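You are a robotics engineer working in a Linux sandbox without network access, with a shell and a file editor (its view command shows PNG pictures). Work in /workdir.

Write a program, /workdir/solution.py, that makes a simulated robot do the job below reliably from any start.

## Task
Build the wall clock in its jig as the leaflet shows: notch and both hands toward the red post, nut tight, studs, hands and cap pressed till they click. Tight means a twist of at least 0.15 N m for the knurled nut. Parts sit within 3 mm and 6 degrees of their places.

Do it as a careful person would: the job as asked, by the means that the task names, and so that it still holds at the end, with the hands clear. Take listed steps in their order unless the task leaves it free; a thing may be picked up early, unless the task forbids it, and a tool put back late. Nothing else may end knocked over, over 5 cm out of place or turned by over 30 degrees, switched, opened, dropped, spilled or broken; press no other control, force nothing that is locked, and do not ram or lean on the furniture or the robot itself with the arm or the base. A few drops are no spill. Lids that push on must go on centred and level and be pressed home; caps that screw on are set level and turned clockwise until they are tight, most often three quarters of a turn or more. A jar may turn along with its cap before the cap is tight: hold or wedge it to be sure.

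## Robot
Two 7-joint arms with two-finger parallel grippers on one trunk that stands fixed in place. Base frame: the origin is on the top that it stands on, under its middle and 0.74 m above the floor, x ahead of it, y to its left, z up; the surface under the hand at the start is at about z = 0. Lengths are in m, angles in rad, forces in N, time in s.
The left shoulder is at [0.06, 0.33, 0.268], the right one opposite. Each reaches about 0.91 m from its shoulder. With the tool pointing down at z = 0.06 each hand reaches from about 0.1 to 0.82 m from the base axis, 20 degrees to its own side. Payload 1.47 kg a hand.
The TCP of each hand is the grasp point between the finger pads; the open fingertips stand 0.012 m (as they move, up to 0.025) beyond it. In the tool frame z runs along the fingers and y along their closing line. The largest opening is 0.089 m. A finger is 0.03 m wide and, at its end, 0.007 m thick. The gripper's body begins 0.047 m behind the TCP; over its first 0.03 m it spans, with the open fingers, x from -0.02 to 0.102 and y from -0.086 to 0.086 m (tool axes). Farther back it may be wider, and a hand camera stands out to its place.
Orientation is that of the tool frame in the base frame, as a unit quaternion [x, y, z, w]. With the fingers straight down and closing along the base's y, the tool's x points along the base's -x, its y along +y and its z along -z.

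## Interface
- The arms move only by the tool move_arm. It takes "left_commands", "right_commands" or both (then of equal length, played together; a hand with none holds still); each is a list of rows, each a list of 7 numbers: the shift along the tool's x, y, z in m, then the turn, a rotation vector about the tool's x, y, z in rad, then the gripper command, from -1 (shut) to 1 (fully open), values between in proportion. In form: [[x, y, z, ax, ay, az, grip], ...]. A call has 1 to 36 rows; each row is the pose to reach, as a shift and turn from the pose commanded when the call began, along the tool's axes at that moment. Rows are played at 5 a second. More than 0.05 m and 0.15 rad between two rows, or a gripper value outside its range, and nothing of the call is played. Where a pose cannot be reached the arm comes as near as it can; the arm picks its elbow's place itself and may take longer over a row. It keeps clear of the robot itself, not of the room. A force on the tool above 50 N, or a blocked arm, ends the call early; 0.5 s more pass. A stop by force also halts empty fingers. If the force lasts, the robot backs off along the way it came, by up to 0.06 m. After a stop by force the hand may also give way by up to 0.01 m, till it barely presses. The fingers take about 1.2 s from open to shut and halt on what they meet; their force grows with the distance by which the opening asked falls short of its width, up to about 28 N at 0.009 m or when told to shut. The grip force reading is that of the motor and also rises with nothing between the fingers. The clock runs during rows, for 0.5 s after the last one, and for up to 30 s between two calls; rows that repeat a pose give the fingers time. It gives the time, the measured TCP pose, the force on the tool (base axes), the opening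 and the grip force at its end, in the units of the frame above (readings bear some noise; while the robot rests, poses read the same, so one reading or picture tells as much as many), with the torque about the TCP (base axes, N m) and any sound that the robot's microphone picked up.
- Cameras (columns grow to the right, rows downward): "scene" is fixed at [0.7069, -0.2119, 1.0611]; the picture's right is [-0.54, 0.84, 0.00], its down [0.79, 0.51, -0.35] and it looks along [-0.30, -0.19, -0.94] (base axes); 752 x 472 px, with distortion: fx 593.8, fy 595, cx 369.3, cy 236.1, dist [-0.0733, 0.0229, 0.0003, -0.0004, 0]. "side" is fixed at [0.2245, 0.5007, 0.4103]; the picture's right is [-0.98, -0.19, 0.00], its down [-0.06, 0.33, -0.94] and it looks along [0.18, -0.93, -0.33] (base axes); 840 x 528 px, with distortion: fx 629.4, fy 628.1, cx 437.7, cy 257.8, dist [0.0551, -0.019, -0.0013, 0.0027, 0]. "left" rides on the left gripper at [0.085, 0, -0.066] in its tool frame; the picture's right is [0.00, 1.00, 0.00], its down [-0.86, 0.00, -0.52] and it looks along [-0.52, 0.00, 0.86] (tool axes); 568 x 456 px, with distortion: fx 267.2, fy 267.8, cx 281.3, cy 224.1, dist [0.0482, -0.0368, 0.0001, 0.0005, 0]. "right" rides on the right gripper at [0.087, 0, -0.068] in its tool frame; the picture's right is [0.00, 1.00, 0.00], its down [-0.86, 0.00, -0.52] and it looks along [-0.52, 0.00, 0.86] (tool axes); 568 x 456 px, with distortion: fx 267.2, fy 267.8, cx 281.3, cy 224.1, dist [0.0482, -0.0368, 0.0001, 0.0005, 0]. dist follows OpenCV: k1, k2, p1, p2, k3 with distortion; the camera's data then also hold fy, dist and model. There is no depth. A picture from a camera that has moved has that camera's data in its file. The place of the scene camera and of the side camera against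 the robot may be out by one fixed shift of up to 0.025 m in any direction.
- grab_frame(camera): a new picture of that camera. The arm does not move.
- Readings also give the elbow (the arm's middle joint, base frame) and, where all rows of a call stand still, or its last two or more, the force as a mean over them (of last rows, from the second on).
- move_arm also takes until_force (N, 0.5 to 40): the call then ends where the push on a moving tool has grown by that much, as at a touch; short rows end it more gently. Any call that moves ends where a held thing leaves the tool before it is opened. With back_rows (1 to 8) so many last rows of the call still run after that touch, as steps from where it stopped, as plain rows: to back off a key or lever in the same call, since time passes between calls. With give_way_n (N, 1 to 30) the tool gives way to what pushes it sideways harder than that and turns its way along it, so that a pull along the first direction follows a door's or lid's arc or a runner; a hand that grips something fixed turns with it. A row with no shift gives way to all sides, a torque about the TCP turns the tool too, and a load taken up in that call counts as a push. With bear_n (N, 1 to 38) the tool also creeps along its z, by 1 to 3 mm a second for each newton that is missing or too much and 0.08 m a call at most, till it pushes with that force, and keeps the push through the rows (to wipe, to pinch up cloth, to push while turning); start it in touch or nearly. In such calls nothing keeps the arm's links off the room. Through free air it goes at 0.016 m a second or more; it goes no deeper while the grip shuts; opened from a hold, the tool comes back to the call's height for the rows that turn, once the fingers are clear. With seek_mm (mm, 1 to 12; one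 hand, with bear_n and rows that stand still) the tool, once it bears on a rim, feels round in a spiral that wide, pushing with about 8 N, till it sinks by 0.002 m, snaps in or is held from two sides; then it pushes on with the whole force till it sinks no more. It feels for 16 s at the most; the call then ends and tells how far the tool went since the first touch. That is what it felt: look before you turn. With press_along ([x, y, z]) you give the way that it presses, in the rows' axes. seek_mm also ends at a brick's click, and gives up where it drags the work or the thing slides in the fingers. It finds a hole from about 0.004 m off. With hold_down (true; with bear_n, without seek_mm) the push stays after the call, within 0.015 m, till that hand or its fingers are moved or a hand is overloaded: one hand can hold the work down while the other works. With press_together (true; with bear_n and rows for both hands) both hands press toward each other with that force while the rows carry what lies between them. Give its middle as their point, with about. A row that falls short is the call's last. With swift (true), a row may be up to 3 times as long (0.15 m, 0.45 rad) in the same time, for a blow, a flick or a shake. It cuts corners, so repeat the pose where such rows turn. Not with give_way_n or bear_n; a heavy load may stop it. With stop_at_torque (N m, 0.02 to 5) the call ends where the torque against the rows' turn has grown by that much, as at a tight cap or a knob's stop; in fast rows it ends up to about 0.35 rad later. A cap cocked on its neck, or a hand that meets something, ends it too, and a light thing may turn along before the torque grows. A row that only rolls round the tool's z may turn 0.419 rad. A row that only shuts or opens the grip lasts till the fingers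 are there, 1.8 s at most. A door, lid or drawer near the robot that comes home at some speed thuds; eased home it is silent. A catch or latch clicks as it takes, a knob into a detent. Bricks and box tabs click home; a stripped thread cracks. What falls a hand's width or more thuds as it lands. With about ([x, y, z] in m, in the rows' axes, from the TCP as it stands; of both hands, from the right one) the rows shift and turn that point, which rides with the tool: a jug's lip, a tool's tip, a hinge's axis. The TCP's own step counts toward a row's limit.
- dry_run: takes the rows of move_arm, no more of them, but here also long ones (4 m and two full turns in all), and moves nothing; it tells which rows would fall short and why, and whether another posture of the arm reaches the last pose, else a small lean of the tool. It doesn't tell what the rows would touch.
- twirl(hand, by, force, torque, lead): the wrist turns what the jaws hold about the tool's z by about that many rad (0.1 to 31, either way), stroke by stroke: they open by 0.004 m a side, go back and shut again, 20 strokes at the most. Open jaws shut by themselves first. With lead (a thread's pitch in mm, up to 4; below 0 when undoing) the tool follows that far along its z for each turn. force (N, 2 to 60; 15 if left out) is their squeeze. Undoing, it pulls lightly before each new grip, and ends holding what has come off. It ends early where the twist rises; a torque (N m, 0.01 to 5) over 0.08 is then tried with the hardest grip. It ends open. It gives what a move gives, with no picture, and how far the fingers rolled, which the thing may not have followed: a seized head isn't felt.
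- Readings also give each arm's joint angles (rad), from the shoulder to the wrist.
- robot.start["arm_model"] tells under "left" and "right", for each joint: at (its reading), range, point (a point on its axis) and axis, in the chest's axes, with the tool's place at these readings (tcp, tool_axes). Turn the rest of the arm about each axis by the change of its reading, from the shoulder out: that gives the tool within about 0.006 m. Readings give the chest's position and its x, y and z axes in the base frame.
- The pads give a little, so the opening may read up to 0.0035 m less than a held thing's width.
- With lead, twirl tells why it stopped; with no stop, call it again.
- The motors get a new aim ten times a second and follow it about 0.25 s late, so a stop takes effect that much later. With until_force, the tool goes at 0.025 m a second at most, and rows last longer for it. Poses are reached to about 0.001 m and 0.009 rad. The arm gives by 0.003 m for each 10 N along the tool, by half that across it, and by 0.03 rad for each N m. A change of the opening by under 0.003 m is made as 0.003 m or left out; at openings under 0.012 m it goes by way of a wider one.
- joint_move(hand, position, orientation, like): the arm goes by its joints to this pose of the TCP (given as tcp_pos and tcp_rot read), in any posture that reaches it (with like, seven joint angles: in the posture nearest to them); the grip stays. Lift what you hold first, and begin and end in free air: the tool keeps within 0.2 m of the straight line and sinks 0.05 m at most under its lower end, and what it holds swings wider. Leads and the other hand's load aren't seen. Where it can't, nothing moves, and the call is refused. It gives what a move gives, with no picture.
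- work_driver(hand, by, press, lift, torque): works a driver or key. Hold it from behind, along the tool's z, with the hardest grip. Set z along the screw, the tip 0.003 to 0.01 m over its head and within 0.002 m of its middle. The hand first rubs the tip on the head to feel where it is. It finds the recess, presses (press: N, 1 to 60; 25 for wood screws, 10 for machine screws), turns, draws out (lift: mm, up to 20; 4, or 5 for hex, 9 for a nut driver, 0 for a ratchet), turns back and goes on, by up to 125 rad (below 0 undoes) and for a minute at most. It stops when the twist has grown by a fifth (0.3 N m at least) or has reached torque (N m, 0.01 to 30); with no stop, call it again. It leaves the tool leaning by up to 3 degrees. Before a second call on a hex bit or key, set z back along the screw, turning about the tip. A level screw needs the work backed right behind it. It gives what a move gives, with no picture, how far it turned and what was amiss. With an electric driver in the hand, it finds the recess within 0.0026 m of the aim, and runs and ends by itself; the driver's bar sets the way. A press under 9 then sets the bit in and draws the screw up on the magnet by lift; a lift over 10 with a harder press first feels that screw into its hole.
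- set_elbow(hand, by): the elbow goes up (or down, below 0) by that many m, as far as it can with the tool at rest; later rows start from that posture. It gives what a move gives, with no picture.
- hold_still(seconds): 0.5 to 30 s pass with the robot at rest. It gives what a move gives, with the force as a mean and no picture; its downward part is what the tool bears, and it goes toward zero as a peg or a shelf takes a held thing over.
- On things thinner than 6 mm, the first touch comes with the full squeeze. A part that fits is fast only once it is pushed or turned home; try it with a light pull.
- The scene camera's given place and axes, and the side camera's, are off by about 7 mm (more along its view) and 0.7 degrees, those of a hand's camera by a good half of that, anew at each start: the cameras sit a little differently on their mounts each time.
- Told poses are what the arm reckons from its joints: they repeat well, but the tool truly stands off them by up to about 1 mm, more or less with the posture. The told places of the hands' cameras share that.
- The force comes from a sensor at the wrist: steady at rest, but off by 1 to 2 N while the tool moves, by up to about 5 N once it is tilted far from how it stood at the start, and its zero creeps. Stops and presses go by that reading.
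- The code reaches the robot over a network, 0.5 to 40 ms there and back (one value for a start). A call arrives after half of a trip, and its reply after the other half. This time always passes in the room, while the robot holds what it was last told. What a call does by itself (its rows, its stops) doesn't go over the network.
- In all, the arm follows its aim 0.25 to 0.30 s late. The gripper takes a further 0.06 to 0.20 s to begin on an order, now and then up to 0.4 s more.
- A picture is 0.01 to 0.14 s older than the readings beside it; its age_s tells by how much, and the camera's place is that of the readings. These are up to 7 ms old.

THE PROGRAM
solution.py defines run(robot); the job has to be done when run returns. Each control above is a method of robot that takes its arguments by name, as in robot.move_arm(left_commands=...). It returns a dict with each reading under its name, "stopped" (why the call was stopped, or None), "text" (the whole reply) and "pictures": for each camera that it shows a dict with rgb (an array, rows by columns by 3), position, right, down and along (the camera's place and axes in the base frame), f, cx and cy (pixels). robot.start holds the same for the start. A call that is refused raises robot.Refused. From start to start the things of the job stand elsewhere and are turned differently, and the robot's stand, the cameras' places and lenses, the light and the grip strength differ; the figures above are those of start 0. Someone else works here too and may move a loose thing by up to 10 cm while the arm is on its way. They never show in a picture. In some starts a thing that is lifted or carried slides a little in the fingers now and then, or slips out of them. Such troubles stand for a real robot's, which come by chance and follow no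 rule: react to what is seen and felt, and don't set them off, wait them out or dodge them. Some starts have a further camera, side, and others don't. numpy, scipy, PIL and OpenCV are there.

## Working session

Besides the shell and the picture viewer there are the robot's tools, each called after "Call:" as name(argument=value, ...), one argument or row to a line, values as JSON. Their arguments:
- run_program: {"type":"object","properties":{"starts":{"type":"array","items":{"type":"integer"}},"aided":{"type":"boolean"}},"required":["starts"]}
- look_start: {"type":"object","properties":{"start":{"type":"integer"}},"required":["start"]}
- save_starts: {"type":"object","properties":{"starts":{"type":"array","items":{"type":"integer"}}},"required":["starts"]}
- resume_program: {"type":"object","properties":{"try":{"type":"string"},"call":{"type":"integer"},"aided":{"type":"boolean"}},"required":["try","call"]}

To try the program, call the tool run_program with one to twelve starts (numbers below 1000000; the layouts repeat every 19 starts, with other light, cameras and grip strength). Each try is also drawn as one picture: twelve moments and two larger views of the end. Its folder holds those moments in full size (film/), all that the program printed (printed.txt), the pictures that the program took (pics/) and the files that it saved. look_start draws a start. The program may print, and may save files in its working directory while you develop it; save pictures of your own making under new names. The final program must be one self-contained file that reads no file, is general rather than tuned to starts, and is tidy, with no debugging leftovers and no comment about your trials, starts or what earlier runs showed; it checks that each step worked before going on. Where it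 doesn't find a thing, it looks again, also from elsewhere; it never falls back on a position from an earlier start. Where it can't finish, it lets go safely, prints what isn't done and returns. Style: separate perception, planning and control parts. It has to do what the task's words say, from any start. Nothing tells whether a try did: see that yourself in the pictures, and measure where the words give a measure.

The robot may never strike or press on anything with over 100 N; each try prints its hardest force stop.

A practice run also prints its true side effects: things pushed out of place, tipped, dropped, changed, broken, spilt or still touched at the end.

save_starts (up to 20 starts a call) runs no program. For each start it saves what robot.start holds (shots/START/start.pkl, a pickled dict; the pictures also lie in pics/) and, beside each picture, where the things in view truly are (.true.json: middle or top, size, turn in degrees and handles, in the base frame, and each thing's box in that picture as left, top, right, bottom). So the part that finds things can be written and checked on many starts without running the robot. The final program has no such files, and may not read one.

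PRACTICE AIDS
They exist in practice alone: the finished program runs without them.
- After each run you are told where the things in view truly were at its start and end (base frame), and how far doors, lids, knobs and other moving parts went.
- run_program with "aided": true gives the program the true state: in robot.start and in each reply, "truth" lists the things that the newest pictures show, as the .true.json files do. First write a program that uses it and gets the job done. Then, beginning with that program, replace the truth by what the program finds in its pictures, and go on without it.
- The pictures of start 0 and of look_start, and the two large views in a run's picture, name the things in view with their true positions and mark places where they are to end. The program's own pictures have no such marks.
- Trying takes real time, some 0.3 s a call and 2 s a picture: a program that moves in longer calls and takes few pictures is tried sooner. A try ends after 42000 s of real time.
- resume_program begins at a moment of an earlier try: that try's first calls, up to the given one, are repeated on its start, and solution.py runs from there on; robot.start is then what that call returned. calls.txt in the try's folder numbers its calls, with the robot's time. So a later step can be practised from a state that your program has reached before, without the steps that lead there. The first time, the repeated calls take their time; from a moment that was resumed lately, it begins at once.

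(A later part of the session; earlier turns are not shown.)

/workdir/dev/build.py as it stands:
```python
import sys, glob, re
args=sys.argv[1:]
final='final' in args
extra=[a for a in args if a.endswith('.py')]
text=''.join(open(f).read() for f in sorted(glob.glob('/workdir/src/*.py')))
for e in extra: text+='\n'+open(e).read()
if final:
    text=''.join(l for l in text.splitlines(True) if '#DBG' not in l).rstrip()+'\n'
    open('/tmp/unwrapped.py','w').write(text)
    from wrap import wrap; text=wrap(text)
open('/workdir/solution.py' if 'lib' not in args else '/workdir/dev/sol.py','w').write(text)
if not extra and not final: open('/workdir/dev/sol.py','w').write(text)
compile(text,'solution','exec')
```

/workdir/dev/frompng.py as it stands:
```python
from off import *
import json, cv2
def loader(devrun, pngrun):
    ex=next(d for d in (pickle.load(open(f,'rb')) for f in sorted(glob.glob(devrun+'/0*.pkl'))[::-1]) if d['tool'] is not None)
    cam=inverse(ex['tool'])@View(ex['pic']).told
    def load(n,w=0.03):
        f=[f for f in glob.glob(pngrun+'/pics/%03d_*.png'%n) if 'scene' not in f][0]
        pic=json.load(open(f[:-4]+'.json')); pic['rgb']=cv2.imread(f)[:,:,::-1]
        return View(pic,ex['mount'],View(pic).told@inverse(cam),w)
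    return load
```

```bash
cd /workdir && cat src/30_planning.py src/32_bench.py; cat dev/ed.py; cat dev/t77.py
```

```text
# ======================================================================================================================
# Planning
# ======================================================================================================================

class Kinematics:
    """Forward and inverse kinematics of one arm, for many postures at a time."""

    def __init__(self, start, side):
        model = start["arm_model"][side]
        chest = make_pose(start["chest position"], np.array(start["chest axes"], float).T)
        self.reference = np.array(model["at"], float)
        self.limits = np.array(model["range"], float)
        self.points = place(chest, model["point"])
        self.axes = unit(np.array(model["axis"], float) @ chest[:3, :3].T)
        self.shoulder = self.points[0]
        self.tool = chest @ make_pose(model["tcp"], Rotation.from_matrix(np.array(model["tool_axes"]).T).as_matrix())
        self.cross = np.cross(self.axes[:, None], -np.eye(3))

    @cached_property
    def link_balls(self):
        """Spheres that fill the links: each one's joint, its centre in the reference posture and its radius."""
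        shoulder, elbow, wrist = self.points[[0, 3, 5]]
        upper_arm, forearm = self.points[2] - shoulder, self.axes[4] * ((elbow - wrist) @ self.axes[4])
        beside_shoulder, beside_wrist = self.axes[[1, 5]] * np.sign(self.axes[0, 2])  # the arms are mirror images
        return [*[(1, shoulder + 0.085 * beside_shoulder + share * upper_arm, 0.052) for share in (0.0, 0.21, 0.43)],
                *[(2, shoulder + share * upper_arm, 0.075) for share in (0.4, 0.7)],
                (3, elbow, 0.105), (3, wrist + 0.85 * forearm, 0.075), (4, wrist + 0.6 * forearm, 0.06),
                (4, wrist + 0.44 * forearm - 0.025 * beside_wrist, 0.052),
                *[(4, wrist + share * forearm - 0.058 * beside_wrist, 0.042) for share in (0.3, 0.15)],
                *[(5, wrist + share * beside_wrist, 0.048) for share in (-0.045, 0.0, 0.04)],
                (5, (wrist + place(self.tool, -0.2 * Z)) / 2 + 0.02 * beside_wrist, 0.04)]

    def links(self, postures):
        """How each link has moved away from the reference posture: (n, 7, 4, 4)."""
        angles = (np.atleast_2d(postures) - self.reference)[..., None, None]
        steps = np.tile(np.eye(4), (len(angles), 7, 1, 1))
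        steps[..., :3, :3] += np.sin(angles) * self.cross + (1 - np.cos(angles)) * (self.cross @ self.cross)
        steps[..., :3, 3] = self.points - np.einsum("njab,jb->nja", steps[..., :3, :3], self.points)
        for joint in range(1, 7):
            steps[:, joint] = steps[:, joint - 1] @ steps[:, joint]
        return steps

    def forward(self, postures):
        return self.links(postures)[:, 6] @ self.tool

    def balls(self, postures, tool_balls):
        """Centres (n, m, 3) and radii (m) of the spheres that fill the arm's links and then the tool."""
        links = self.links(postures)
        tools = links[:, 6] @ self.tool
        on_links = np.stack([links[:, j, :3, :3] @ point + links[:, j, :3, 3] for j, point, _ in self.link_balls], 1)
        on_tool = np.einsum("nab,mb->nma", tools[:, :3, :3], tool_balls[:, :3]) + tools[:, None, :3, 3]
        return np.concatenate([on_links, on_tool], 1), np.r_[[r for _, _, r in self.link_balls], tool_balls[:, 3]]

    def jacobian(self, links, tips):
        """How the joints move and turn the tool's tip; turns count as the way of a point 0.25 m out."""
        axes = np.einsum("njab,jb->nja", links[..., :3, :3], self.axes)
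        points = np.einsum("njab,jb->nja", links[..., :3, :3], self.points) + links[..., :3, 3]
        return np.concatenate([np.cross(axes, tips[:, None] - points), 0.25 * axes], 2).transpose(0, 2, 1)

    def compliance(self, posture):
        """The matrix that tells how far the TCP shifts and turns under a force and a torque."""
        scale = np.repeat([1, 4], 3)[:, None]
        jacobian = self.jacobian(self.links(posture), self.forward(posture)[:, :3, 3])[0] * scale
        return 1.35e-3 * jacobian @ jacobian.T + np.diag(np.repeat([2.2e-4, 0.03], 3))

    def solve(self, targets, seeds, steps=45, settle=0.12):
        """Postures for the target poses, from one seed each, and whether they reach them."""
        postures = np.array(seeds, float)
        low, high = self.limits.T
        for step in range(steps):
            links = self.links(postures)
            tools = links[:, 6] @ self.tool
            error = np.c_[targets[:, :3, 3] - tools[:, :3, 3],
                          0.25 * turn_of(targets[:, :3, :3] @ tools[:, :3, :3].transpose(0, 2, 1))]
            jacobian = self.jacobian(links, tools[:, :3, 3])
            wish = np.maximum(low + 0.45 - postures, 0) - np.maximum(postures - high + 0.45, 0)
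            wish[:, 2] -= settle * (postures[:, 2] - seeds[:, 2])
            wish *= step < steps - 8
            rest = error - np.einsum("nij,nj->ni", jacobian, wish)
            weights = np.linalg.solve(jacobian @ jacobian.transpose(0, 2, 1) + 2e-4 * np.eye(6), rest[..., None])
            change = wish + (jacobian.transpose(0, 2, 1) @ weights)[..., 0]
            change /= np.maximum(1, np.abs(change).max(1, keepdims=True) / 0.4)
            postures = np.clip(postures + change, low + 0.08, high - 0.08)
        return postures, np.linalg.norm(error, axis=1) < 5e-4

    def seeds(self, target):
        """Elbow-up postures that face the target, with the wrist set in various ways."""
        wrist = place(target, (0, 0, -0.25)) - self.shoulder
        facing = np.arctan2(wrist[1], wrist[0]) * np.sign(self.axes[0, 2])
        wrists = [(0.0, 1.2)] if target[2, 2] < -0.8 else [(0.0, 1.2), (0.0, -0.6), (1.5, 1.2), (-1.5, 1.2)]
        shapes = [(0.0, 0.1, swivel, 2.0, roll, pitch) for swivel in (0.0, -0.7, 0.7) for roll, pitch in wrists]
        if np.hypot(*wrist[:2]) < 0.3:  # close in, the hand hangs under the forearm
            shapes += [(-side * 1.2 * swivel, -0.4, side * swivel, 2.7, -side * (3.1 - swivel), -0.7)
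                       for side in (-1, 1) for swivel in (0.4, 0.8)]
        return np.array([(facing + shape[0], *shape[1:], spin) for shape in shapes for spin in (-2.0, 0.0, 2.0)])


class Planner:
    """Finds postures and joint paths that keep the arm, the gripper and its load clear of the room."""

    LINK_MARGIN = 0.012

    def __init__(self, kinematics):
        self.kinematics = kinematics
        shoulder = kinematics.shoulder
        self.own_base = [Column(shoulder, 0.068, 0, 0.17), Ball(shoulder, 0.105)]
        self.no_hand_zone = [Column(shoulder, 0.072, 0, 0.17), Column(shoulder, 0.089, 0.05, 0.17), Ball(shoulder, 0.137)]

    def gaps(self, postures, tool_balls, solids):
        """In each posture, the gap between each sphere and the solids, and last the least gap to the arm's own base."""
        centres, radii = self.kinematics.balls(postures, tool_balls)
        hand = len(self.kinematics.link_balls)
        wrist = hand - 6
        radii[:hand] += self.LINK_MARGIN
        own = np.c_[distance_to(self.own_base, centres[:, wrist:hand]), distance_to(self.no_hand_zone, centres[:, hand:])]
        return np.c_[distance_to(solids, centres) - radii, (own - radii[wrist:]).min(1)]

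    def strain(self, postures):
        """How awkward postures are: elbow swung out, joints near their limits, arm stretched."""
        low, high = self.kinematics.limits.T
        room = np.minimum(postures - low, high - postures)
        return (0.6 * postures[:, 2] ** 2 + 12 * (np.maximum(0.45 - room, 0) ** 2).sum(1)
                + 6 * np.maximum(0.75 - postures[:, 3], 0) ** 2)

    def postures(self, chains, tool_balls, solids, near, margin=0.0, travel_cost=0.03):
        """For each chain of poses that the arm is to pass in one sweep: (cost, postures), or (inf, None)."""
        chains = np.array(chains)
        seeds = [self.kinematics.seeds(chain[0]) for chain in chains]
        owner = np.repeat(np.arange(len(chains)), [len(group) for group in seeds])
        postures, cost, found = np.concatenate(seeds), np.zeros(len(owner)), []
        for stage in range(chains.shape[1]):
            before = postures
            postures, good = self.kinematics.solve(chains[owner, stage], before, steps=20 if stage else 45)
            if stage:
                good &= np.abs(postures - before).max(1) < 1.0
            if good.any():
                good[good] = self.gaps(postures[good], tool_balls, solids).min(1) > margin
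            found = [earlier[good] for earlier in found + [postures]]
            owner, postures = owner[good], postures[good]
            cost = np.maximum(cost[good], self.strain(postures))
            if not len(owner):
                return [(np.inf, None)] * len(chains)
        cost += travel_cost * np.abs(found[0] - near).sum(1)
        best = [(np.inf, None)] * len(chains)
        for index in np.argsort(-cost):
            best[owner[index]] = (cost[index], [stage[index] for stage in found])
        return best

    def path(self, start, goal, tool_balls, solids, loaded, roam, margin=0.012):
        """Postures between which straight joint moves lead from start to goal, or None. `roam` allows for detours."""
        ceiling = max(self.kinematics.forward([start, goal])[:, 2, 3].max() + 0.1, 0.55)
        gaps = self.gaps(np.array([start, goal]), tool_balls, solids) - 0.001
        at_start, at_goal = np.minimum(gaps, np.maximum(gaps.min(1, keepdims=True), 0))

        def free(first, last):
            line = np.linspace(first, last, int(np.abs(last - first).max() / 0.035) + 2)
            needed = np.minimum(margin, np.minimum(at_start + 0.02 * np.abs(line - start).max(1, keepdims=True),
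                                                   at_goal + 0.02 * np.abs(line - goal).max(1, keepdims=True)))
            return (self.kinematics.forward(line[::3])[:, 2, 3].max() < ceiling
                    and bool(np.all(self.gaps(line, tool_balls, solids) > needed)))

        route = self.low_path(start, goal, free) if loaded else None
        if route is not None:
            return route
        if free(start, goal):
            return [start, goal]
        for rise in (0.04, 0.1, 0.18, 0.28):
            ends = np.array([start, goal])
            above, reached = self.kinematics.solve(make_pose(rise * Z) @ self.kinematics.forward(ends), ends)
            route = [start, *above[reached], goal]
            if all(free(*leg) for leg in zip(route, route[1:])):
                return self.shorten(route, free)
        return self.explore(start, goal, free) if roam else None

    def low_path(self, start, goal, free):
        """A route on which the TCP goes nearly straight and no higher than it must, as suits carrying, or None."""
        line = np.linspace(start, goal, int(np.abs(goal - start)[:6].max() / 0.5) + 4)
        tools = self.kinematics.forward(line)
        first, last = tools[[0, -1], :3, 3]
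        for height in max(first[2], last[2]) + np.array([0.0, 0.025, 0.05, 0.09]):
            def low_and_free(*leg):
                points = self.kinematics.forward(np.linspace(*leg, 7))[:, :3, 3]
                bulge = np.linalg.norm((points - np.linspace(points[0], points[-1], 7))[:, :2], axis=1).max()
                return points[:, 2].max() < height + 0.025 and bulge < 0.06 and free(*leg)

            shares = np.linspace(0, 1, len(line) - 2)[:, None]
            tools[1:-1, :3, 3] = (first + shares * (last - first)) * (1, 1, 0) + height * Z
            postures, reached = self.kinematics.solve(tools[1:-1], line[1:-1])
            route = [start, *postures[reached], goal]
            if all(np.abs(leg[1] - leg[0])[:6].max() < 1.2 and low_and_free(*leg) for leg in zip(route, route[1:])):
                return self.shorten(route, low_and_free)
        return None

    def explore(self, start, goal, free):
        """Grows a random tree from either end until the two meet."""
        random = np.random.default_rng(0)
        low, high = self.kinematics.limits.T
        low = np.maximum(low + 0.1, np.minimum(start, goal) - 0.9)
        high = np.minimum(high - 0.1, np.maximum(start, goal) + 0.9)
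        trees = [[[start]], [[goal]]]
        for attempt in range(700):
            mine, other = trees[attempt % 2], trees[1 - attempt % 2]
            aim = random.uniform(low, high)
            branch = min(mine, key=lambda route: np.linalg.norm(route[-1] - aim))
            node = branch[-1] + (aim - branch[-1]) * min(1, random.uniform(0.2, 1.0) / np.linalg.norm(aim - branch[-1]))
            if not free(branch[-1], node):
                continue
            mine.append(branch + [node])
            partner = min(other, key=lambda route: np.linalg.norm(route[-1] - node))
            if free(node, partner[-1]):
                route = mine[-1] + partner[::-1]
                return self.shorten(route[::-1] if attempt % 2 else route, free)
        return None

    @staticmethod
    def shorten(route, free):
        short, index = [route[0]], 0
        while index < len(route) - 1:
            index = next(ahead for ahead in range(len(route) - 1, index, -1)
                         if ahead == index + 1 or free(route[index], route[ahead]))
            short.append(route[index])
        return short


def viewpoint(target, distance, azimuth, elevation):
    """The tool pose from which the hand camera sees a target, well clear of the fingers in the picture."""
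    tool = hand_down(np.zeros(3), azimuth, np.pi / 2 - elevation - CAMERA_SLANT + 0.21)
    eye = target + distance * (heading(azimuth) * np.cos(elevation) + Z * np.sin(elevation))
    return shifted(tool, eye - place(tool, CAMERA_PLACE))


def other_sides(view, target):
    """Azimuths from which a target looks clearly different than it does in a view."""
    away = view.eye - target
    return np.arctan2(away[1], away[0]) + np.array([1.0, -1.0, 1.5, -1.5, 2.1, -2.1])


def gripper_solids(tools, opening):
    """The spheres of the gripper, at these poses, that come near the bench top."""
    balls = gripper_balls(opening)
    return [Ball(centre, radius) for tool in tools for centre, radius in zip(place(tool, balls[:, :3]), balls[:, 3])
            if centre[2] - radius < 0.04]


def leaflet_solid(leaflet, spare=0.0):
    length = LEAFLET_TOP * np.hypot(1, LEAFLET_SLOPE)
    return Box.spanning(leaflet @ make_pose(turn=np.arctan(LEAFLET_SLOPE) * Y),
                        (-0.003, -LEAFLET_HALF_WIDTH - 0.005 - spare, 0), (0.2, LEAFLET_HALF_WIDTH + 0.005 + spare, length + 0.01))


class Bench:
    """What is known of the things on the bench. The work area is laid out in the jig's frame."""

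    AREA_LOW, AREA_HIGH = (-0.31, -0.58), (0.31, 0.4)

    def __init__(self, jig):
        self.jig = self.shaft = jig
        self.board = self.leaflet = self.stand = None
        self.face = None  # while it lies on its stand
        self.dial = None  # the face once it is in the jig
        self.stack = []  # the parts that are on the shaft
        self.studs = []  # the holes that have a stud in them
        self.waiting = {}  # poses of the parts that came on the board
        self.loose = []
        self.reserved = []  # space that loose parts have to stay out of
        self.other_arm = []
        self.surprises = []  # where the arm has met something that is not on the map

    @property
    def face_seat(self):
        """The pose of the face's underside with its hole on the shaft and its notch round the red post.

        The shaft gives a little and the post does not, so the face keeps toward the side where the notch has room."""
        middle = (self.shaft[:3, 3] + place(self.jig, -0.001 * X)) / 2
        toward = place(self.jig, (*RED_POST, 0)) - middle
        return flat_pose(*middle[:2], np.arctan2(toward[1], toward[0]), FACE.seat)

    def seat_face(self):
        """Enters the face as lying in the jig."""
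        self.face, self.reserved, self.dial = None, [], shifted(self.face_seat, FACE_THICKNESS * Z)

    def place_board(self, board):
        """Enters the parts board; if it has been entered before, what lies on it has moved along."""
        if self.board is None:
            self.waiting = {part: board @ flat_pose(*part.slot, RIDGE_TOP) for part in BOARD_PARTS}
        else:
            shift = board @ inverse(self.board)
            self.waiting = {part: shift @ pose if self.on_board(pose[:3, 3]) else pose for part, pose in self.waiting.items()}
            for item in self.loose:
                item.pose = shift @ item.pose if self.on_board(item.centre) else item.pose
        self.board = board

    def on_board(self, point):
        below = point * (1, 1, 0) + BOARD_TOP / 2 * Z
        return point[2] > BOARD_TOP - 0.002 and board_solids(self.board)[0].distance(below) < 0

    def hole(self, index, turn=0.0):
        """The pose of a stud in a hole; its x points outward, and then turned by `turn`."""
        return self.dial @ make_pose(STUD_HOLES[index]) @ flat_pose(0, 0, index * np.pi / 2 + turn)

    @property
    def open_holes(self):
        return [index for index in range(len(STUD_HOLES)) if index not in self.studs]

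    def seat(self, part):
        return shifted(self.shaft, part.seat * Z)

    @property
    def fittings(self):
        """The solids of what has been mounted above the face."""
        solids = [solid for part in self.stack if part.seat > FACE.seat for solid in part_solids(part, self.seat(part))]
        top = FACE.seat + FACE_THICKNESS + STUD_BODY.height + 0.001
        return solids + [Column(self.hole(index)[:2, 3], STUD_BODY.width / 2, FACE.seat, top) for index in self.studs]

    def room(self):
        """The bench top, the robot's trunk, and the space round the work area, which is taken to be occupied."""
        return [Box.spanning(np.eye(4), (-2, -2, -1), (2, 2, 0)),
                Box.spanning(make_pose(0.11 * Z, -POLE_LEAN * Y), (-0.024, -0.024, 0), (0.024, 0.024, 1)),
                Column(np.zeros(2), 0.052, 0, 0.085),
                Box.spanning(np.eye(4), (-0.13, -0.032, 0.08), (0.072, 0.032, 0.112)),
                Box.spanning(np.eye(4), (-0.5, -0.15, 0.7), (-0.03, 0.15, 2)),
                Box.spanning(self.jig, (0.46, -2, 0), (1, 2, 2)), Box.spanning(self.jig, (-1, -2, 0), (1, -1.17, 2)),
                Box.spanning(self.jig, (-0.1, 0.42, 0), (1, 2, 0.06)), Box.spanning(self.jig, (-0.12, 0.58, 0), (1, 2, 0.3))]

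    def things(self, but=None):
        """The things of the job, apart from the loose parts."""
        solids = jig_solids(self.jig) + self.fittings
        solids += [solid for part, pose in self.waiting.items() if part is not but for solid in part_solids(part, pose)]
        if self.board is not None and self.board is not but:
            solids += board_solids(self.board)
        if self.leaflet is not None:
            solids.append(leaflet_solid(self.leaflet))
        if self.stand is not None:
            solids.append(Column(self.stand, STAND_RADIUS, 0, STAND_TOP + 0.006 * (self.face is None)))
        for face in (self.face, self.dial):
            if face is not None and face is not but:
                solids.append(Column(face[:2, 3], FACE_RADIUS, face[2, 3] - FACE_THICKNESS, face[2, 3]))
        return solids

    def obstacles(self, but=None, spare=0.0):
        """All that the arm has to keep clear of, with this much room to spare at the leaflet."""
        solids = self.room() + self.things(but) + self.other_arm + self.surprises
        solids += [item.ball for item in self.loose if item is not but]
        if self.leaflet is None:
            solids.append(leaflet_solid(self.jig @ flat_pose(0.12, 0), 0.15))
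        elif spare:
            solids.append(leaflet_solid(self.leaflet @ flat_pose(-spare, 0), spare))
        if self.board is None or self.stand is None:
            solids.append(Box.spanning(self.jig, (*self.AREA_LOW, 0), (*self.AREA_HIGH, 0.05)))
        return solids

    def level(self, points, under_face=False):
        """The height of the surface on which a loose part would lie at these points."""
        points = np.asarray(points, float)
        level = np.zeros(points.shape[:-1])
        for solid in jig_solids(self.jig)[:1] + (board_solids(self.board)[:1] if self.board is not None else []):
            inside = solid.distance(points * (1, 1, 0) + solid.pose[2, 3] * Z) < 0
            level = np.where(inside, 2 * solid.half[2], level)
        if self.dial is None or under_face:
            return level
        on_face = np.linalg.norm((points - self.dial[:3, 3])[..., :2], axis=-1) < FACE_RADIUS
        return np.where(on_face, self.dial[2, 3], level)

    def gap_under(self, part, pose):
        """How far a flat part at this pose is from anything that could bear it."""
        return distance_to(self.room()[:1] + self.things(part), place(pose, part.corners)).min()

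    def resting(self, part, pose):
        """The measured pose of a flat part, made level if it nearly is, and brought down onto what bears it."""
        if pose[2, 2] > np.cos(0.06 if part.blade else 0.12):
            pose = flat_pose(*pose[:2, 3], yaw_of(pose), place(pose, part.middle)[2] - part.height / 2)
        return shifted(pose, -np.clip(self.gap_under(part, pose), -0.003, 0.003) * Z)

    def level_under(self, item):
        """The height of the surface that a loose part rests on; it may be higher than that under its middle."""
        points = item.centre + np.array([(0, 0, 0), *ring(0.004, 0)])
        levels = np.r_[self.level(points), self.level(points, under_face=True)]
        return float(levels[np.argmin(np.abs(levels - item.body.underside(item.pose)))])

    def neighbours(self, item):
        return [other.ball for other in self.loose if other is not item]

    def readiness(self, item):
        """Parts that lie on the face come first, then those that have been tried least and have most room."""
        room = float(distance_to(self.neighbours(item) + self.things(), item.centre))
        return (item.centre[2] > POST_TOP) * 2.5 - item.attempts + room

    def crowding(self, tools, opening):
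        """How many loose parts the gripper would run into at these poses."""
        solids = gripper_solids(tools, opening)
        return sum(distance_to(solids, item.centre) < item.body.reach + 0.003 for item in self.loose)

    def reserve(self, passes):
        self.reserved = [ball for tool, opening in passes for ball in gripper_solids([tool], opening)]

    def surface(self, cell, low=AREA_LOW, high=AREA_HIGH, under_face=False):
        """A grid of points on the surfaces of a part of the work area."""
        steps = [np.arange(start, end, cell) for start, end in zip(low, high)]
        grid = place(self.jig, np.stack(np.meshgrid(*steps, [0.0], indexing="ij"), -1)[:, :, 0])
        grid[..., 2] = self.level(grid, under_face)
        return grid

    def in_the_way(self, item):
        """Whether a loose part lies where the face would hinder its pick, or where the hand has to pass."""
        room = 0.17 if item.body is STUD_BODY else 0.135
        return (np.linalg.norm((item.centre - self.jig[:3, 3])[:2]) < room
                or distance_to(self.reserved, item.centre) < item.body.reach + 0.006)

    def free_spots(self, near, shoulder):
        """Open spots on the bench top, within easy reach, at which to put a loose part down; the nearest first."""
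        spots = self.surface(0.02, (-0.24, -0.52), (0.3, 0.36)).reshape(-1, 3)
        solids = self.obstacles()[1:] + [Column(shoulder, 0.068, 0, 1)]
        reach = np.linalg.norm((spots - shoulder)[:, :2], axis=1)
        spots = spots[(distance_to(solids + self.reserved, spots + 0.008 * Z) > 0.042) & (distance_to(solids, spots + 0.17 * Z) > 0.11)
                      & (np.linalg.norm(spots - self.jig[:3, 3], axis=1) > 0.19) & (reach > 0.27) & (reach < 0.72)]
        return spots[np.argsort(np.linalg.norm(spots - near, axis=1))]


def sub(p,*pairs):
    s=open('/workdir/src/'+p).read()
    for a,b in zip(pairs[::2],pairs[1::2]):
        assert s.count(a)==1,(p,a,s.count(a)); s=s.replace(a,b)
    open('/workdir/src/'+p,'w').write(s)
from frompng import *
R='/workdir/runs/'
load=loader(R+'045_start102',R+'044_start102')
job=sol._restore(Fake(102%19),R+'045_start102/state_09.pk'); b=job.bench
ns=sorted(int(f.split('/')[-1].split('_')[0]) for f in glob.glob(R+'044_start102/pics/*.png')); ns=[n for n in ns if n]
calls=[l.split() for l in open(R+'044_start102/calls.txt') if 'grab_frame' in l]
print(len(ns),len(calls), mm(place(inverse(b.jig),b.leaflet[:3,3])))
for n,c in zip(ns,calls):
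    if not 480<float(c[1])<860: continue
    v=load(n); p,s=fit_outline([v],leaflet_outline(),b.leaflet,b.things()[:12],(.001,.001,1e-6,1e-6,1e-6,.003),2)
    print(n,c[0],c[1],mm(place(inverse(b.jig),v.tool[:3,3])).round(),(b.jig[:3,:3].T@v.tool[:3,2]).round(2),round(s,2),sum(len(e.points) for e in sol._LOG['edges'][0]) if s else 0)
job=sol._restore(Fake(106%19),R+'045_start106/state_06.pk'); b=job.bench; rig=job.rig
d=pickle.load(open(R+'045_start106/0175_approach.pkl','rb')); origin=shifted(d['tool'],(.0442-d['tool'][2,3])*Z); del b.waiting[BRASS]
rig.load=Load(BRASS,make_pose((0,0,.0213),np.pi*X),.0184,origin)
for pose in (origin@make_pose(-.04*Z),shifted(origin,.006*Z)):
    print(rig.rate([[pose]],0.0,.0184)[0])
print(rig.rate([[origin@make_pose(-.04*Z),shifted(origin,.006*Z)]],0.0,.0184)[0])
```

```bash
cd /workdir/dev && python3 build.py lib; cd /workdir && python3 dev/build.py lib; cd dev; sed -i 's/leaflet_outline()/Outline(0.006).line((0,-LEAFLET_HALF_WIDTH,.003),(0,LEAFLET_HALF_WIDTH,.003))/' t77.py && timeout 500 python3 t77.py 2>&1 | tail -80
```

```text
131 131 [200.45 -16.33   0.  ]
327 286 561.9 [ -6. -25. 177.] [-0.06 -0.23 -0.97] 0.97 34
330 289 564.7 [-24.  -8. 177.] [-0.22 -0.07 -0.97] 0.0 0
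333 292 567.0 [-32.  -9. 211.] [ 0.06  0.02 -1.  ] 0.0 0
336 295 570.0 [-10. -32. 211.] [ 0.02  0.06 -1.  ] 1.0 46
339 298 573.2 [ -84. -270.  119.] [-0.58 -0.16 -0.8 ] 0.0 0
342 301 575.9 [ -97. -322.  118.] [-0.44  0.4  -0.8 ] 0.0 0
351 309 587.8 [ -58. -290.   43.] [-0.68 -0.32 -0.66] 0.0 0
354 312 591.6 [-113. -272.   46.] [-0.68 -0.32 -0.66] 0.0 0
374 331 619.5 [ 115. -147.   85.] [-0.13 -0.04 -0.99] 0.0 0
377 334 622.3 [ 120. -122.   85.] [-0.1   0.09 -0.99] 0.04 49
382 339 627.4 [ 129. -104.   81.] [-0.  0. -1.] 0.02 64
385 342 631.3 [ 145. -152.   51.] [-0.  0. -1.] 0.1 42
397 354 646.1 [-12. 128. 112.] [ 0.22 -0.98  0.  ] 0.33 57
416 372 682.5 [ -9. 110. 149.] [-0.04  0.13 -0.99] 0.0 0
437 392 710.3 [ 50.   8. 148.] [-0.13  0.03 -0.99] 0.0 0
459 413 737.5 [  15. -394.   85.] [-0.13  0.04 -0.99] 0.0 0
462 416 740.3 [  33. -375.   85.] [-0.04  0.13 -0.99] 0.07 70
467 421 745.5 [  32. -364.   81.] [-0. -0. -1.] 0.07 40
470 424 749.3 [  45. -412.   51.] [-0. -0. -1.] 0.0 0
484 437 768.9 [  36. -145.  150.] [-0.68  0.67 -0.3 ] 0.0 0
487 440 771.6 [  38. -141.  215.] [-0.16  0.04 -0.99] 0.24 55
490 443 778.5 [  19. -114.  216.] [ 0.04 -0.16 -0.99] 0.14 70
493 446 781.6 [   4. -130.  216.] [ 0.15 -0.04 -0.99] 0.0 0
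495 448 795.3 [   4. -130.  216.] [ 0.15 -0.04 -0.99] 0.07 27
498 451 797.9 [  58. -141.  176.] [-0.18 -0.03 -0.98] 0.0 0
501 454 800.7 [  46. -161.  176.] [-0.12  0.15 -0.98] 0.05 59
505 457 803.7 [  14. -166.  176.] [ 0.07  0.17 -0.98] 0.28 39
508 460 810.6 [-83. -94.  89.] [-0.41  0.11 -0.9 ] 0.0 0
515 467 819.2 [ -95. -137.   76.] [ 0.04  0.11 -0.99] 0.0 0
522 474 829.5 [ -88. -418.   90.] [-0.41  0.11 -0.91] 0.0 0
529 481 839.3 [ -99. -376.   76.] [ 0.03 -0.1  -0.99] 0.0 0
536 487 848.0 [-131. -400.   83.] [-0. -0. -1.] 0.0 0
539 490 851.9 [ -85. -419.   53.] [-0. -0. -1.] 0.0 0
[inf]
[1.6518]
[inf]
```

```bash
cd /workdir && grep -n "NO WAY\|TROUBLE" runs/045_start106/log.txt | head -20; cat dev/seg.sh; cat dev/sum.sh
```

```text
221:[189 277 249] TROUBLE the brass washer the brass washer turned in the fingers 
223:[190 278 250] NO WAY 1 0
322:[281 390 405] NO WAY 13 0
326:[285 395 413] NO WAY 6 0
412:[353 478 524] NO WAY 0 0
413:[353 478 524] NO WAY 0 0
414:[353 478 524] NO WAY 0 0
419:[357 484 532] NO WAY 0 0
442:[371 497 550] TROUBLE the brass washer a brass washer was not found 
444:[372 499 552] NO WAY 1 0
516:[434 581 664] TROUBLE the brass washer the brass washer slipped out of the fingers 
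762:[653 843 848] NO WAY 8 8
778:[662 861 862] NO WAY 0 0
779:[662 861 862] NO WAY 0 0
780:[662 861 862] NO WAY 0 0
782:[662 861 862] NO WAY 0 0
786:[666 867 866] NO WAY 0 0
797:[672 874 872] TROUBLE the brass washer the arm found no way to the brass washer 
900:[768 1000 956] NO WAY 14 0
903:[771 1006 960] NO WAY 6 0
#!/bin/bash
# seg.sh run from to [all]: log lines between call numbers
awk -v a=$2 -v b=$3 '{n=substr($1,2)+0} n>=a && n<=b' runs/$1/log.txt | { if [ -z "$4" ]; then grep -v -E '^\[[0-9 ]+\]     (move_arm|joint_move|hold_still)|  press \[|survey 0'; else cat; fi; } | sed -E 's/^\[([0-9]+) [0-9]+ [0-9]+\] */\1 /; s/ +/ /g; s/([0-9]\.[0-9]{3})[0-9]+/\1/g; s/; the commanded pose.*//; s/the force on the tool changed by as much as was asked/touch/; s/minus expected: //' | cut -c1-${W:-170}
#!/bin/bash
# sum.sh run... : troubles and key results
for r in "$@"; do r=${r#runs/}; echo "== $r $(tail -n 1 runs/$r/log.txt | cut -c1-40)"; grep -E "RAISED|SKIPPED|UNCL|DROPPED|NO WAY [1-9]|no path True|LINK CLOSE|POSTURE|DRY|Error|NOT DONE|WATCHDOG|leant|heard: (thud|crack)" runs/$r/log.txt | sed -E 's/^\[([0-9]+) [0-9]+ [0-9]+\] */\1 /; s/ +/ /g; s/([0-9]\.[0-9]{3})[0-9]+/\1/g' | cut -c1-${W:-130}
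echo -n "steps: "; grep STEP runs/$r/log.txt | sed -E 's/^\[([0-9]+) .*STEP ([0-9]+).*/\2:\1/' | tr '\n' ' '; echo
echo -n "snaps: "; grep -E "  press \[.* True at" runs/$r/log.txt | sed -E 's/.*press \[ *[-0-9.]+ +[-0-9.]+ +([-0-9.]+).*True at ([-0-9]+).*/\1(\2)/' | tr '\n' ' '; echo
echo -n "inserts: "; grep -E "  insert|  seek" runs/$r/log.txt | awk '{printf "%s ", ($4=="seek")? "S" : substr($5,1,2)}'; echo; done
```

```bash
cd /workdir && sed -n 312,334p runs/044_start102/calls.txt | cut -c1-330; grep -n LEAFLET src/10_models.py; W=220 bash dev/seg.sh 045_start106 170 192 all
```

```text
312 591.6 s grab_frame
313 592.9 s move_arm
314 594.0 s move_arm
315 596.6 s move_arm
316 597.4 s move_arm
317 598.5 s move_arm
318 599.5 s hold_still
319 600.8 s move_arm
320 601.8 s move_arm
321 607.4 s joint_move
322 607.4 s dry_run
323 609.3 s move_arm
324 611.9 s move_arm
325 612.8 s move_arm
326 613.7 s move_arm
327 614.9 s joint_move
328 616.7 s joint_move
329 618.4 s joint_move
330 619.4 s hold_still
331 619.5 s grab_frame
332 621.3 s joint_move
333 622.3 s hold_still
334 622.3 s grab_frame
24:LEAFLET_HALF_WIDTH, LEAFLET_TOP, LEAFLET_SLOPE = 0.21, 0.265, 0.62  # its frame lies under its lower edge
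171 hold_still {'seconds': 0.5} p [271.5 247.9 99.2] F [-0.3 -0.4 0.1] w 32.0 
173 move_arm {'until_force': 6} p [238.7 285.6 69.3] F [-0.2 -0.6 0.2] w 32.0 
174 hold_still {'seconds': 0.5} p [238.9 285.5 69.4] F [-0.2 -0.5 0.2] w 32.0 
175 part brass washer [0.15 0.57 0.92] -1.936e-13 0.831 lean 0.0 cost 5.743e-09 0.026
175 TRUTH brass washer tool [-0.4 -0.8 0.9] jig [ 0.4 -0.8 -0.9] yaw 0 tilt 0 0 [0.022, 0.024]
176 move_arm p [238.9 285.5 59.1] F [-0.1 -0.5 0. ] w 32.0 
177 move_arm p [239.8 286. 59.1] F [-0.4 -0.2 0. ] w 32.0 
178 move_arm p [239.4 285.7 59.2] F [-0.1 -0.3 0.3] w 32.0 
179 move_arm {'until_force': 4} p [239.3 285.9 44.2] F [-0.2 -0.4 0.3] w 32.0 
179 take: touched False short 0.12
180 move_arm p [239.2 285.9 44.2] F [-0.2 -0.4 0.3] w 20.2 
181 hold_still {'seconds': 0.5} p [239.3 285.9 44.2] F [-0.1 -0.4 0.3] w 20.2 
181 held [-0.03 -0.09 21.28] 20.2
182 move_arm p [239. 285.7 79.8] F [-0.2 -0.3 -0.2] w 20.2 
183 move_arm p [239.1 284.8 95.4] F [-0.1 -0.1 -0.1] w 20.2 
184 joint_move p [469.8 259.6 175.3] F [-0.1 -0.5 0.2] w 20.2 
185 refused Refused: it found no way there; nothing moved
186 joint_move p [523.8 324.6 215.7] F [ 0.1 -0.7 0.3] w 20.2 
187 joint_move p [520.7 396.3 214.3] F [-0.3 -0.5 0. ] w 20.2 
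188 joint_move p [428.6 393.3 148. ] F [-0.2 -0.2 -0.2] w 18.4 
189 hold_still {'seconds': 1.5} p [428.9 393.6 148.1] F [-0.2 -0.2 -0.2] w 18.4 
189 RAISED the brass washer turned in the fingers
189 TROUBLE the brass washer the brass washer turned in the fingers 
190 move_arm p [428.4 393.5 155.3] F [ 0. -0.4 -0.1] w 18.4 
190 NO WAY 1 0
190 RAISED the arm found no way to a place to set its load down
191 hold_still {'seconds': 0.5} p [428.6 393.5 155.2] F [-0.1 -0.3 -0.2] w 18.4 
```

```bash
cd /workdir && for p in hanger "rubber washer" "brass washer" "nut" "hour hand" "minute hand" cap; do echo "== $p"; grep -h "seated $p\|seated knurled $p\|seated .*$p" runs/04[0-5]*/log.txt runs/03[89]*/log.txt 2>/dev/null | sed -E 's/.*seated [a-z ]+//' | python3 -c "
import sys,re,numpy as np
R=np.array([[float(x) for x in re.findall(r'-?\d+\.?\d*(?:e-?\d+)?',l)] for l in sys.stdin])
np.set_printoptions(precision=1,suppress=True,linewidth=200)
print(len(R)); print('z',np.sort(R[:,2])); print('tilt',np.sort(np.hypot(R[:,3],R[:,4]))); print('sup',np.sort(R[:,6]).round(2).tolist())
"; done; grep -n "def locate_seated" -A22 src/2*.py; grep -n "^HANGER\|^RUBBER\|^BRASS\|^HOUR\|^MINUTE\|^CAP\|^NUT\|^FACE\|^SHAFT_\|^SKEW" src/10_models.py
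```

```text
== hanger
19
z [-0.1  0.1  0.2  0.2  0.2  0.3  0.5  0.5  0.6  0.6  0.6  0.6  0.7  0.7  0.8  1.   1.5  1.5  2.3]
tilt [0.1 0.1 0.1 0.1 0.1 0.1 0.1 0.2 0.2 0.2 0.4 0.5 0.5 0.6 0.6 0.6 0.9 0.9 0.9]
sup [0.72, 0.82, 0.87, 0.91, 0.91, 0.92, 0.94, 0.95, 0.95, 0.95, 0.96, 0.96, 0.97, 0.97, 0.97, 0.97, 0.98, 0.99, 0.99]
== rubber washer
19
z [-1.5 -1.1 -0.6 -0.5 -0.4 -0.3 -0.3 -0.   0.   0.   0.1  0.1  0.2  0.2  0.2  0.4  0.5  0.8  2.2]
tilt [0. 0. 0. 0. 0. 0. 0. 0. 0. 0. 0. 0. 0. 0. 0. 0. 0. 0. 0.]
sup [0.57, 0.57, 0.59, 0.6, 0.61, 0.64, 0.65, 0.67, 0.7, 0.7, 0.7, 0.71, 0.72, 0.74, 0.74, 0.76, 0.78, 0.8, 0.8]
== brass washer
18
z [-1.  -0.5 -0.5 -0.3 -0.2 -0.1  0.   0.1  0.2  0.2  0.2  0.3  0.3  0.4  0.5  0.6  0.6  0.8]
tilt [0. 0. 0. 0. 0. 0. 0. 0. 0. 0. 0. 0. 0. 0. 0. 0. 0. 0.]
sup [0.83, 0.85, 0.86, 0.87, 0.89, 0.89, 0.9, 0.91, 0.92, 0.92, 0.93, 0.96, 0.97, 0.97, 0.97, 0.97, 0.98, 0.99]
== nut
40
z [-2.2 -1.9 -1.3 -1.2 -1.1 -1.1 -0.9 -0.7 -0.6 -0.4 -0.3 -0.3 -0.1 -0.1 -0.   0.1  0.1  0.1  0.1  0.3  0.3  0.5  0.6  0.6  0.6  0.6  0.8  0.8  0.8  0.8  0.9  1.   1.1  1.1  1.2  1.2  1.4  1.5  2.5
  2.8]
tilt [0.  0.  0.  0.  0.  0.  0.  0.  0.  0.  0.  0.  0.  0.  0.  0.  0.  0.  0.  0.  0.  0.1 0.2 0.2 0.2 0.2 0.3 0.3 0.4 0.4 0.4 0.5 0.5 0.5 0.5 0.6 0.6 0.8 4.9 5. ]
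sup [0.64, 0.65, 0.68, 0.69, 0.69, 0.7, 0.7, 0.71, 0.73, 0.73, 0.73, 0.74, 0.75, 0.75, 0.76, 0.76, 0.77, 0.77, 0.77, 0.77, 0.78, 0.79, 0.79, 0.79, 0.8, 0.8, 0.81, 0.81, 0.81, 0.81, 0.82, 0.82, 0.83, 0.84, 0.84, 0.85, 0.87, 0.89, 0.9, 0.91]
== hour hand
20
z [-0.2  0.   0.   0.1  0.2  0.2  0.2  0.3  0.3  0.3  0.4  0.4  0.6  0.6  0.6  0.7  0.8  0.8  1.   1.2]
tilt [0.3 0.4 0.6 0.8 0.8 0.8 0.8 0.9 0.9 0.9 0.9 1.  1.  1.  1.  1.1 1.2 1.2 2.  2.1]
sup [0.71, 0.73, 0.75, 0.78, 0.8, 0.82, 0.82, 0.83, 0.84, 0.85, 0.87, 0.87, 0.88, 0.9, 0.91, 0.91, 0.92, 0.93, 0.93, 0.94]
== minute hand
21
z [0.1 0.3 0.3 0.5 0.6 0.6 0.6 0.8 0.8 0.8 0.8 0.9 1.  1.1 1.1 1.2 1.2 1.4 1.5 2.5 2.8]
tilt [0.  0.  0.1 0.2 0.2 0.2 0.2 0.3 0.3 0.4 0.4 0.4 0.5 0.5 0.5 0.5 0.6 0.6 0.8 4.9 5. ]
sup [0.68, 0.69, 0.7, 0.71, 0.73, 0.74, 0.75, 0.76, 0.77, 0.77, 0.78, 0.79, 0.79, 0.8, 0.81, 0.81, 0.81, 0.82, 0.82, 0.84, 0.87]
== cap
19
z [-0.9 -0.8 -0.8 -0.7 -0.6 -0.5 -0.5 -0.5 -0.4 -0.4 -0.4 -0.4 -0.1  0.4  0.6  1.4  1.8  2.1  3.6]
tilt [0. 0. 0. 0. 0. 0. 0. 0. 0. 0. 0. 0. 0. 0. 0. 0. 0. 0. 0.]
sup [0.38, 0.49, 0.49, 0.5, 0.6, 0.62, 0.66, 0.69, 0.71, 0.76, 0.79, 0.79, 0.79, 0.82, 0.82, 0.84, 0.88, 0.9, 0.91]
src/24_search.py:224:def locate_seated(views, seat, solids, part):
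src/24_search.py-225-    """The pose of a part on the shaft, where it may be turned or hang cocked, and the share of its edges found."""
src/24_search.py-226-    spreads = (0.001, 0.001, 0.002, 1e-6, *((0.05, 0.08) if part.blade else (1e-6, 1e-6)))
src/24_search.py-227-    fits = [fit_outline(views, part_outline(part), seat, solids, spreads, 4)]
src/24_search.py-228-    if fits[0][1] < 0.55:
src/24_search.py-229-        turns = np.arange(45) * np.pi / 22.5 if part.blade else [0.0]
src/24_search.py-230-        guesses = [seat @ flat_pose(0, 0, turn, lift) @ make_pose(turn=45 * lift * bool(part.blade) * Y)
src/24_search.py-231-                   for turn in turns for lift in (0.0, 0.004, 0.008, 0.012)]
src/24_search.py-232-        others = [fit_outline(views, part_outline(part), guess, solids, spreads, 4) for guess in guesses]
src/24_search.py-233-        fits += [fit for fit in others if fit[1] > 0.55]
src/24_search.py-234-    return max(fits, key=lambda fit: fit[1])
src/24_search.py-235-
src/24_search.py-236-
src/24_search.py-237-def shows_rubber(view, pose):
src/24_search.py-238-    """Whether the rubber washer lies at this pose: its edges show there, and it is far darker than the rest."""
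src/24_search.py-239-    pose, support = fit_outline([view], part_outline(RUBBER), pose, (), (0.002, 0.001, 0.002, 0.03, 0.1, 1e-6), 4, margin=0.0)
src/24_search.py-240-    shade = np.median(sample(view.image, view.project(place(pose, ring(0.0075, RUBBER.height)))))
src/24_search.py-241-    log('rubber', support, shade / np.median(view.image))  #DBG
src/24_search.py-242-    return support > 0.3 and shade < 0.45 * np.median(view.image)
src/24_search.py-243-
src/24_search.py-244-
src/24_search.py-245-def find_items(views, grid, solids, wanted, known):
src/24_search.py-246-    """Those of the wanted bodies that the views show on the surface of the grid, apart from the known items.
11:SHAFT_STEPS = [(0.004, 0.085), (0.0027, 0.093), (0.0018, 0.1), (0.0012, 0.105)]  # radius and top of each step
12:SHAFT_TIP = SHAFT_STEPS[-1][1]
19:FACE_RADIUS, FACE_THICKNESS = 0.1, 0.006
61:HANGER = Part("hanger", 0.01, 0.0043, 0.002, 0.061, (-0.005, -0.062, -np.pi / 2), -0.002,
63:RUBBER = Part("rubber washer", 0.0105, 0.0044, 0.003, 0.063, (-0.005, 0.1, 0.0), -0.002)
64:BRASS = Part("brass washer", 0.01, 0.0043, 0.002, 0.072, (-0.005, 0.048, 0.0), -0.003)
65:NUT = Part("nut", 0.0125, 0.004, 0.009, 0.074)
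66:HOUR = Part("hour hand", 0.007, 0.0026, 0.007, 0.086, (0.052, 0.09, -np.pi / 2), 0.001,
68:MINUTE = Part("minute hand", 0.007, 0.00175, 0.007, 0.093, (0.052, -0.02, -np.pi / 2), 0.001,
70:CAP = Part("cap", 0.0065, 0.0015, 0.011, 0.1)
71:FACE = Part("clock face", FACE_RADIUS, 0.0046, FACE_THICKNESS, 0.066)
73:SKEW_LIMIT = np.radians(5.5)
109:NUT_BODY = Body("nut", (((0.0125, 0.0), (0.0125, 0.009)),))
110:CAP_BODY = Body("cap", (((0.0065, 0.0), (0.0065, 0.009), (0.0045, 0.011), (0.005, 0.002)),))
```

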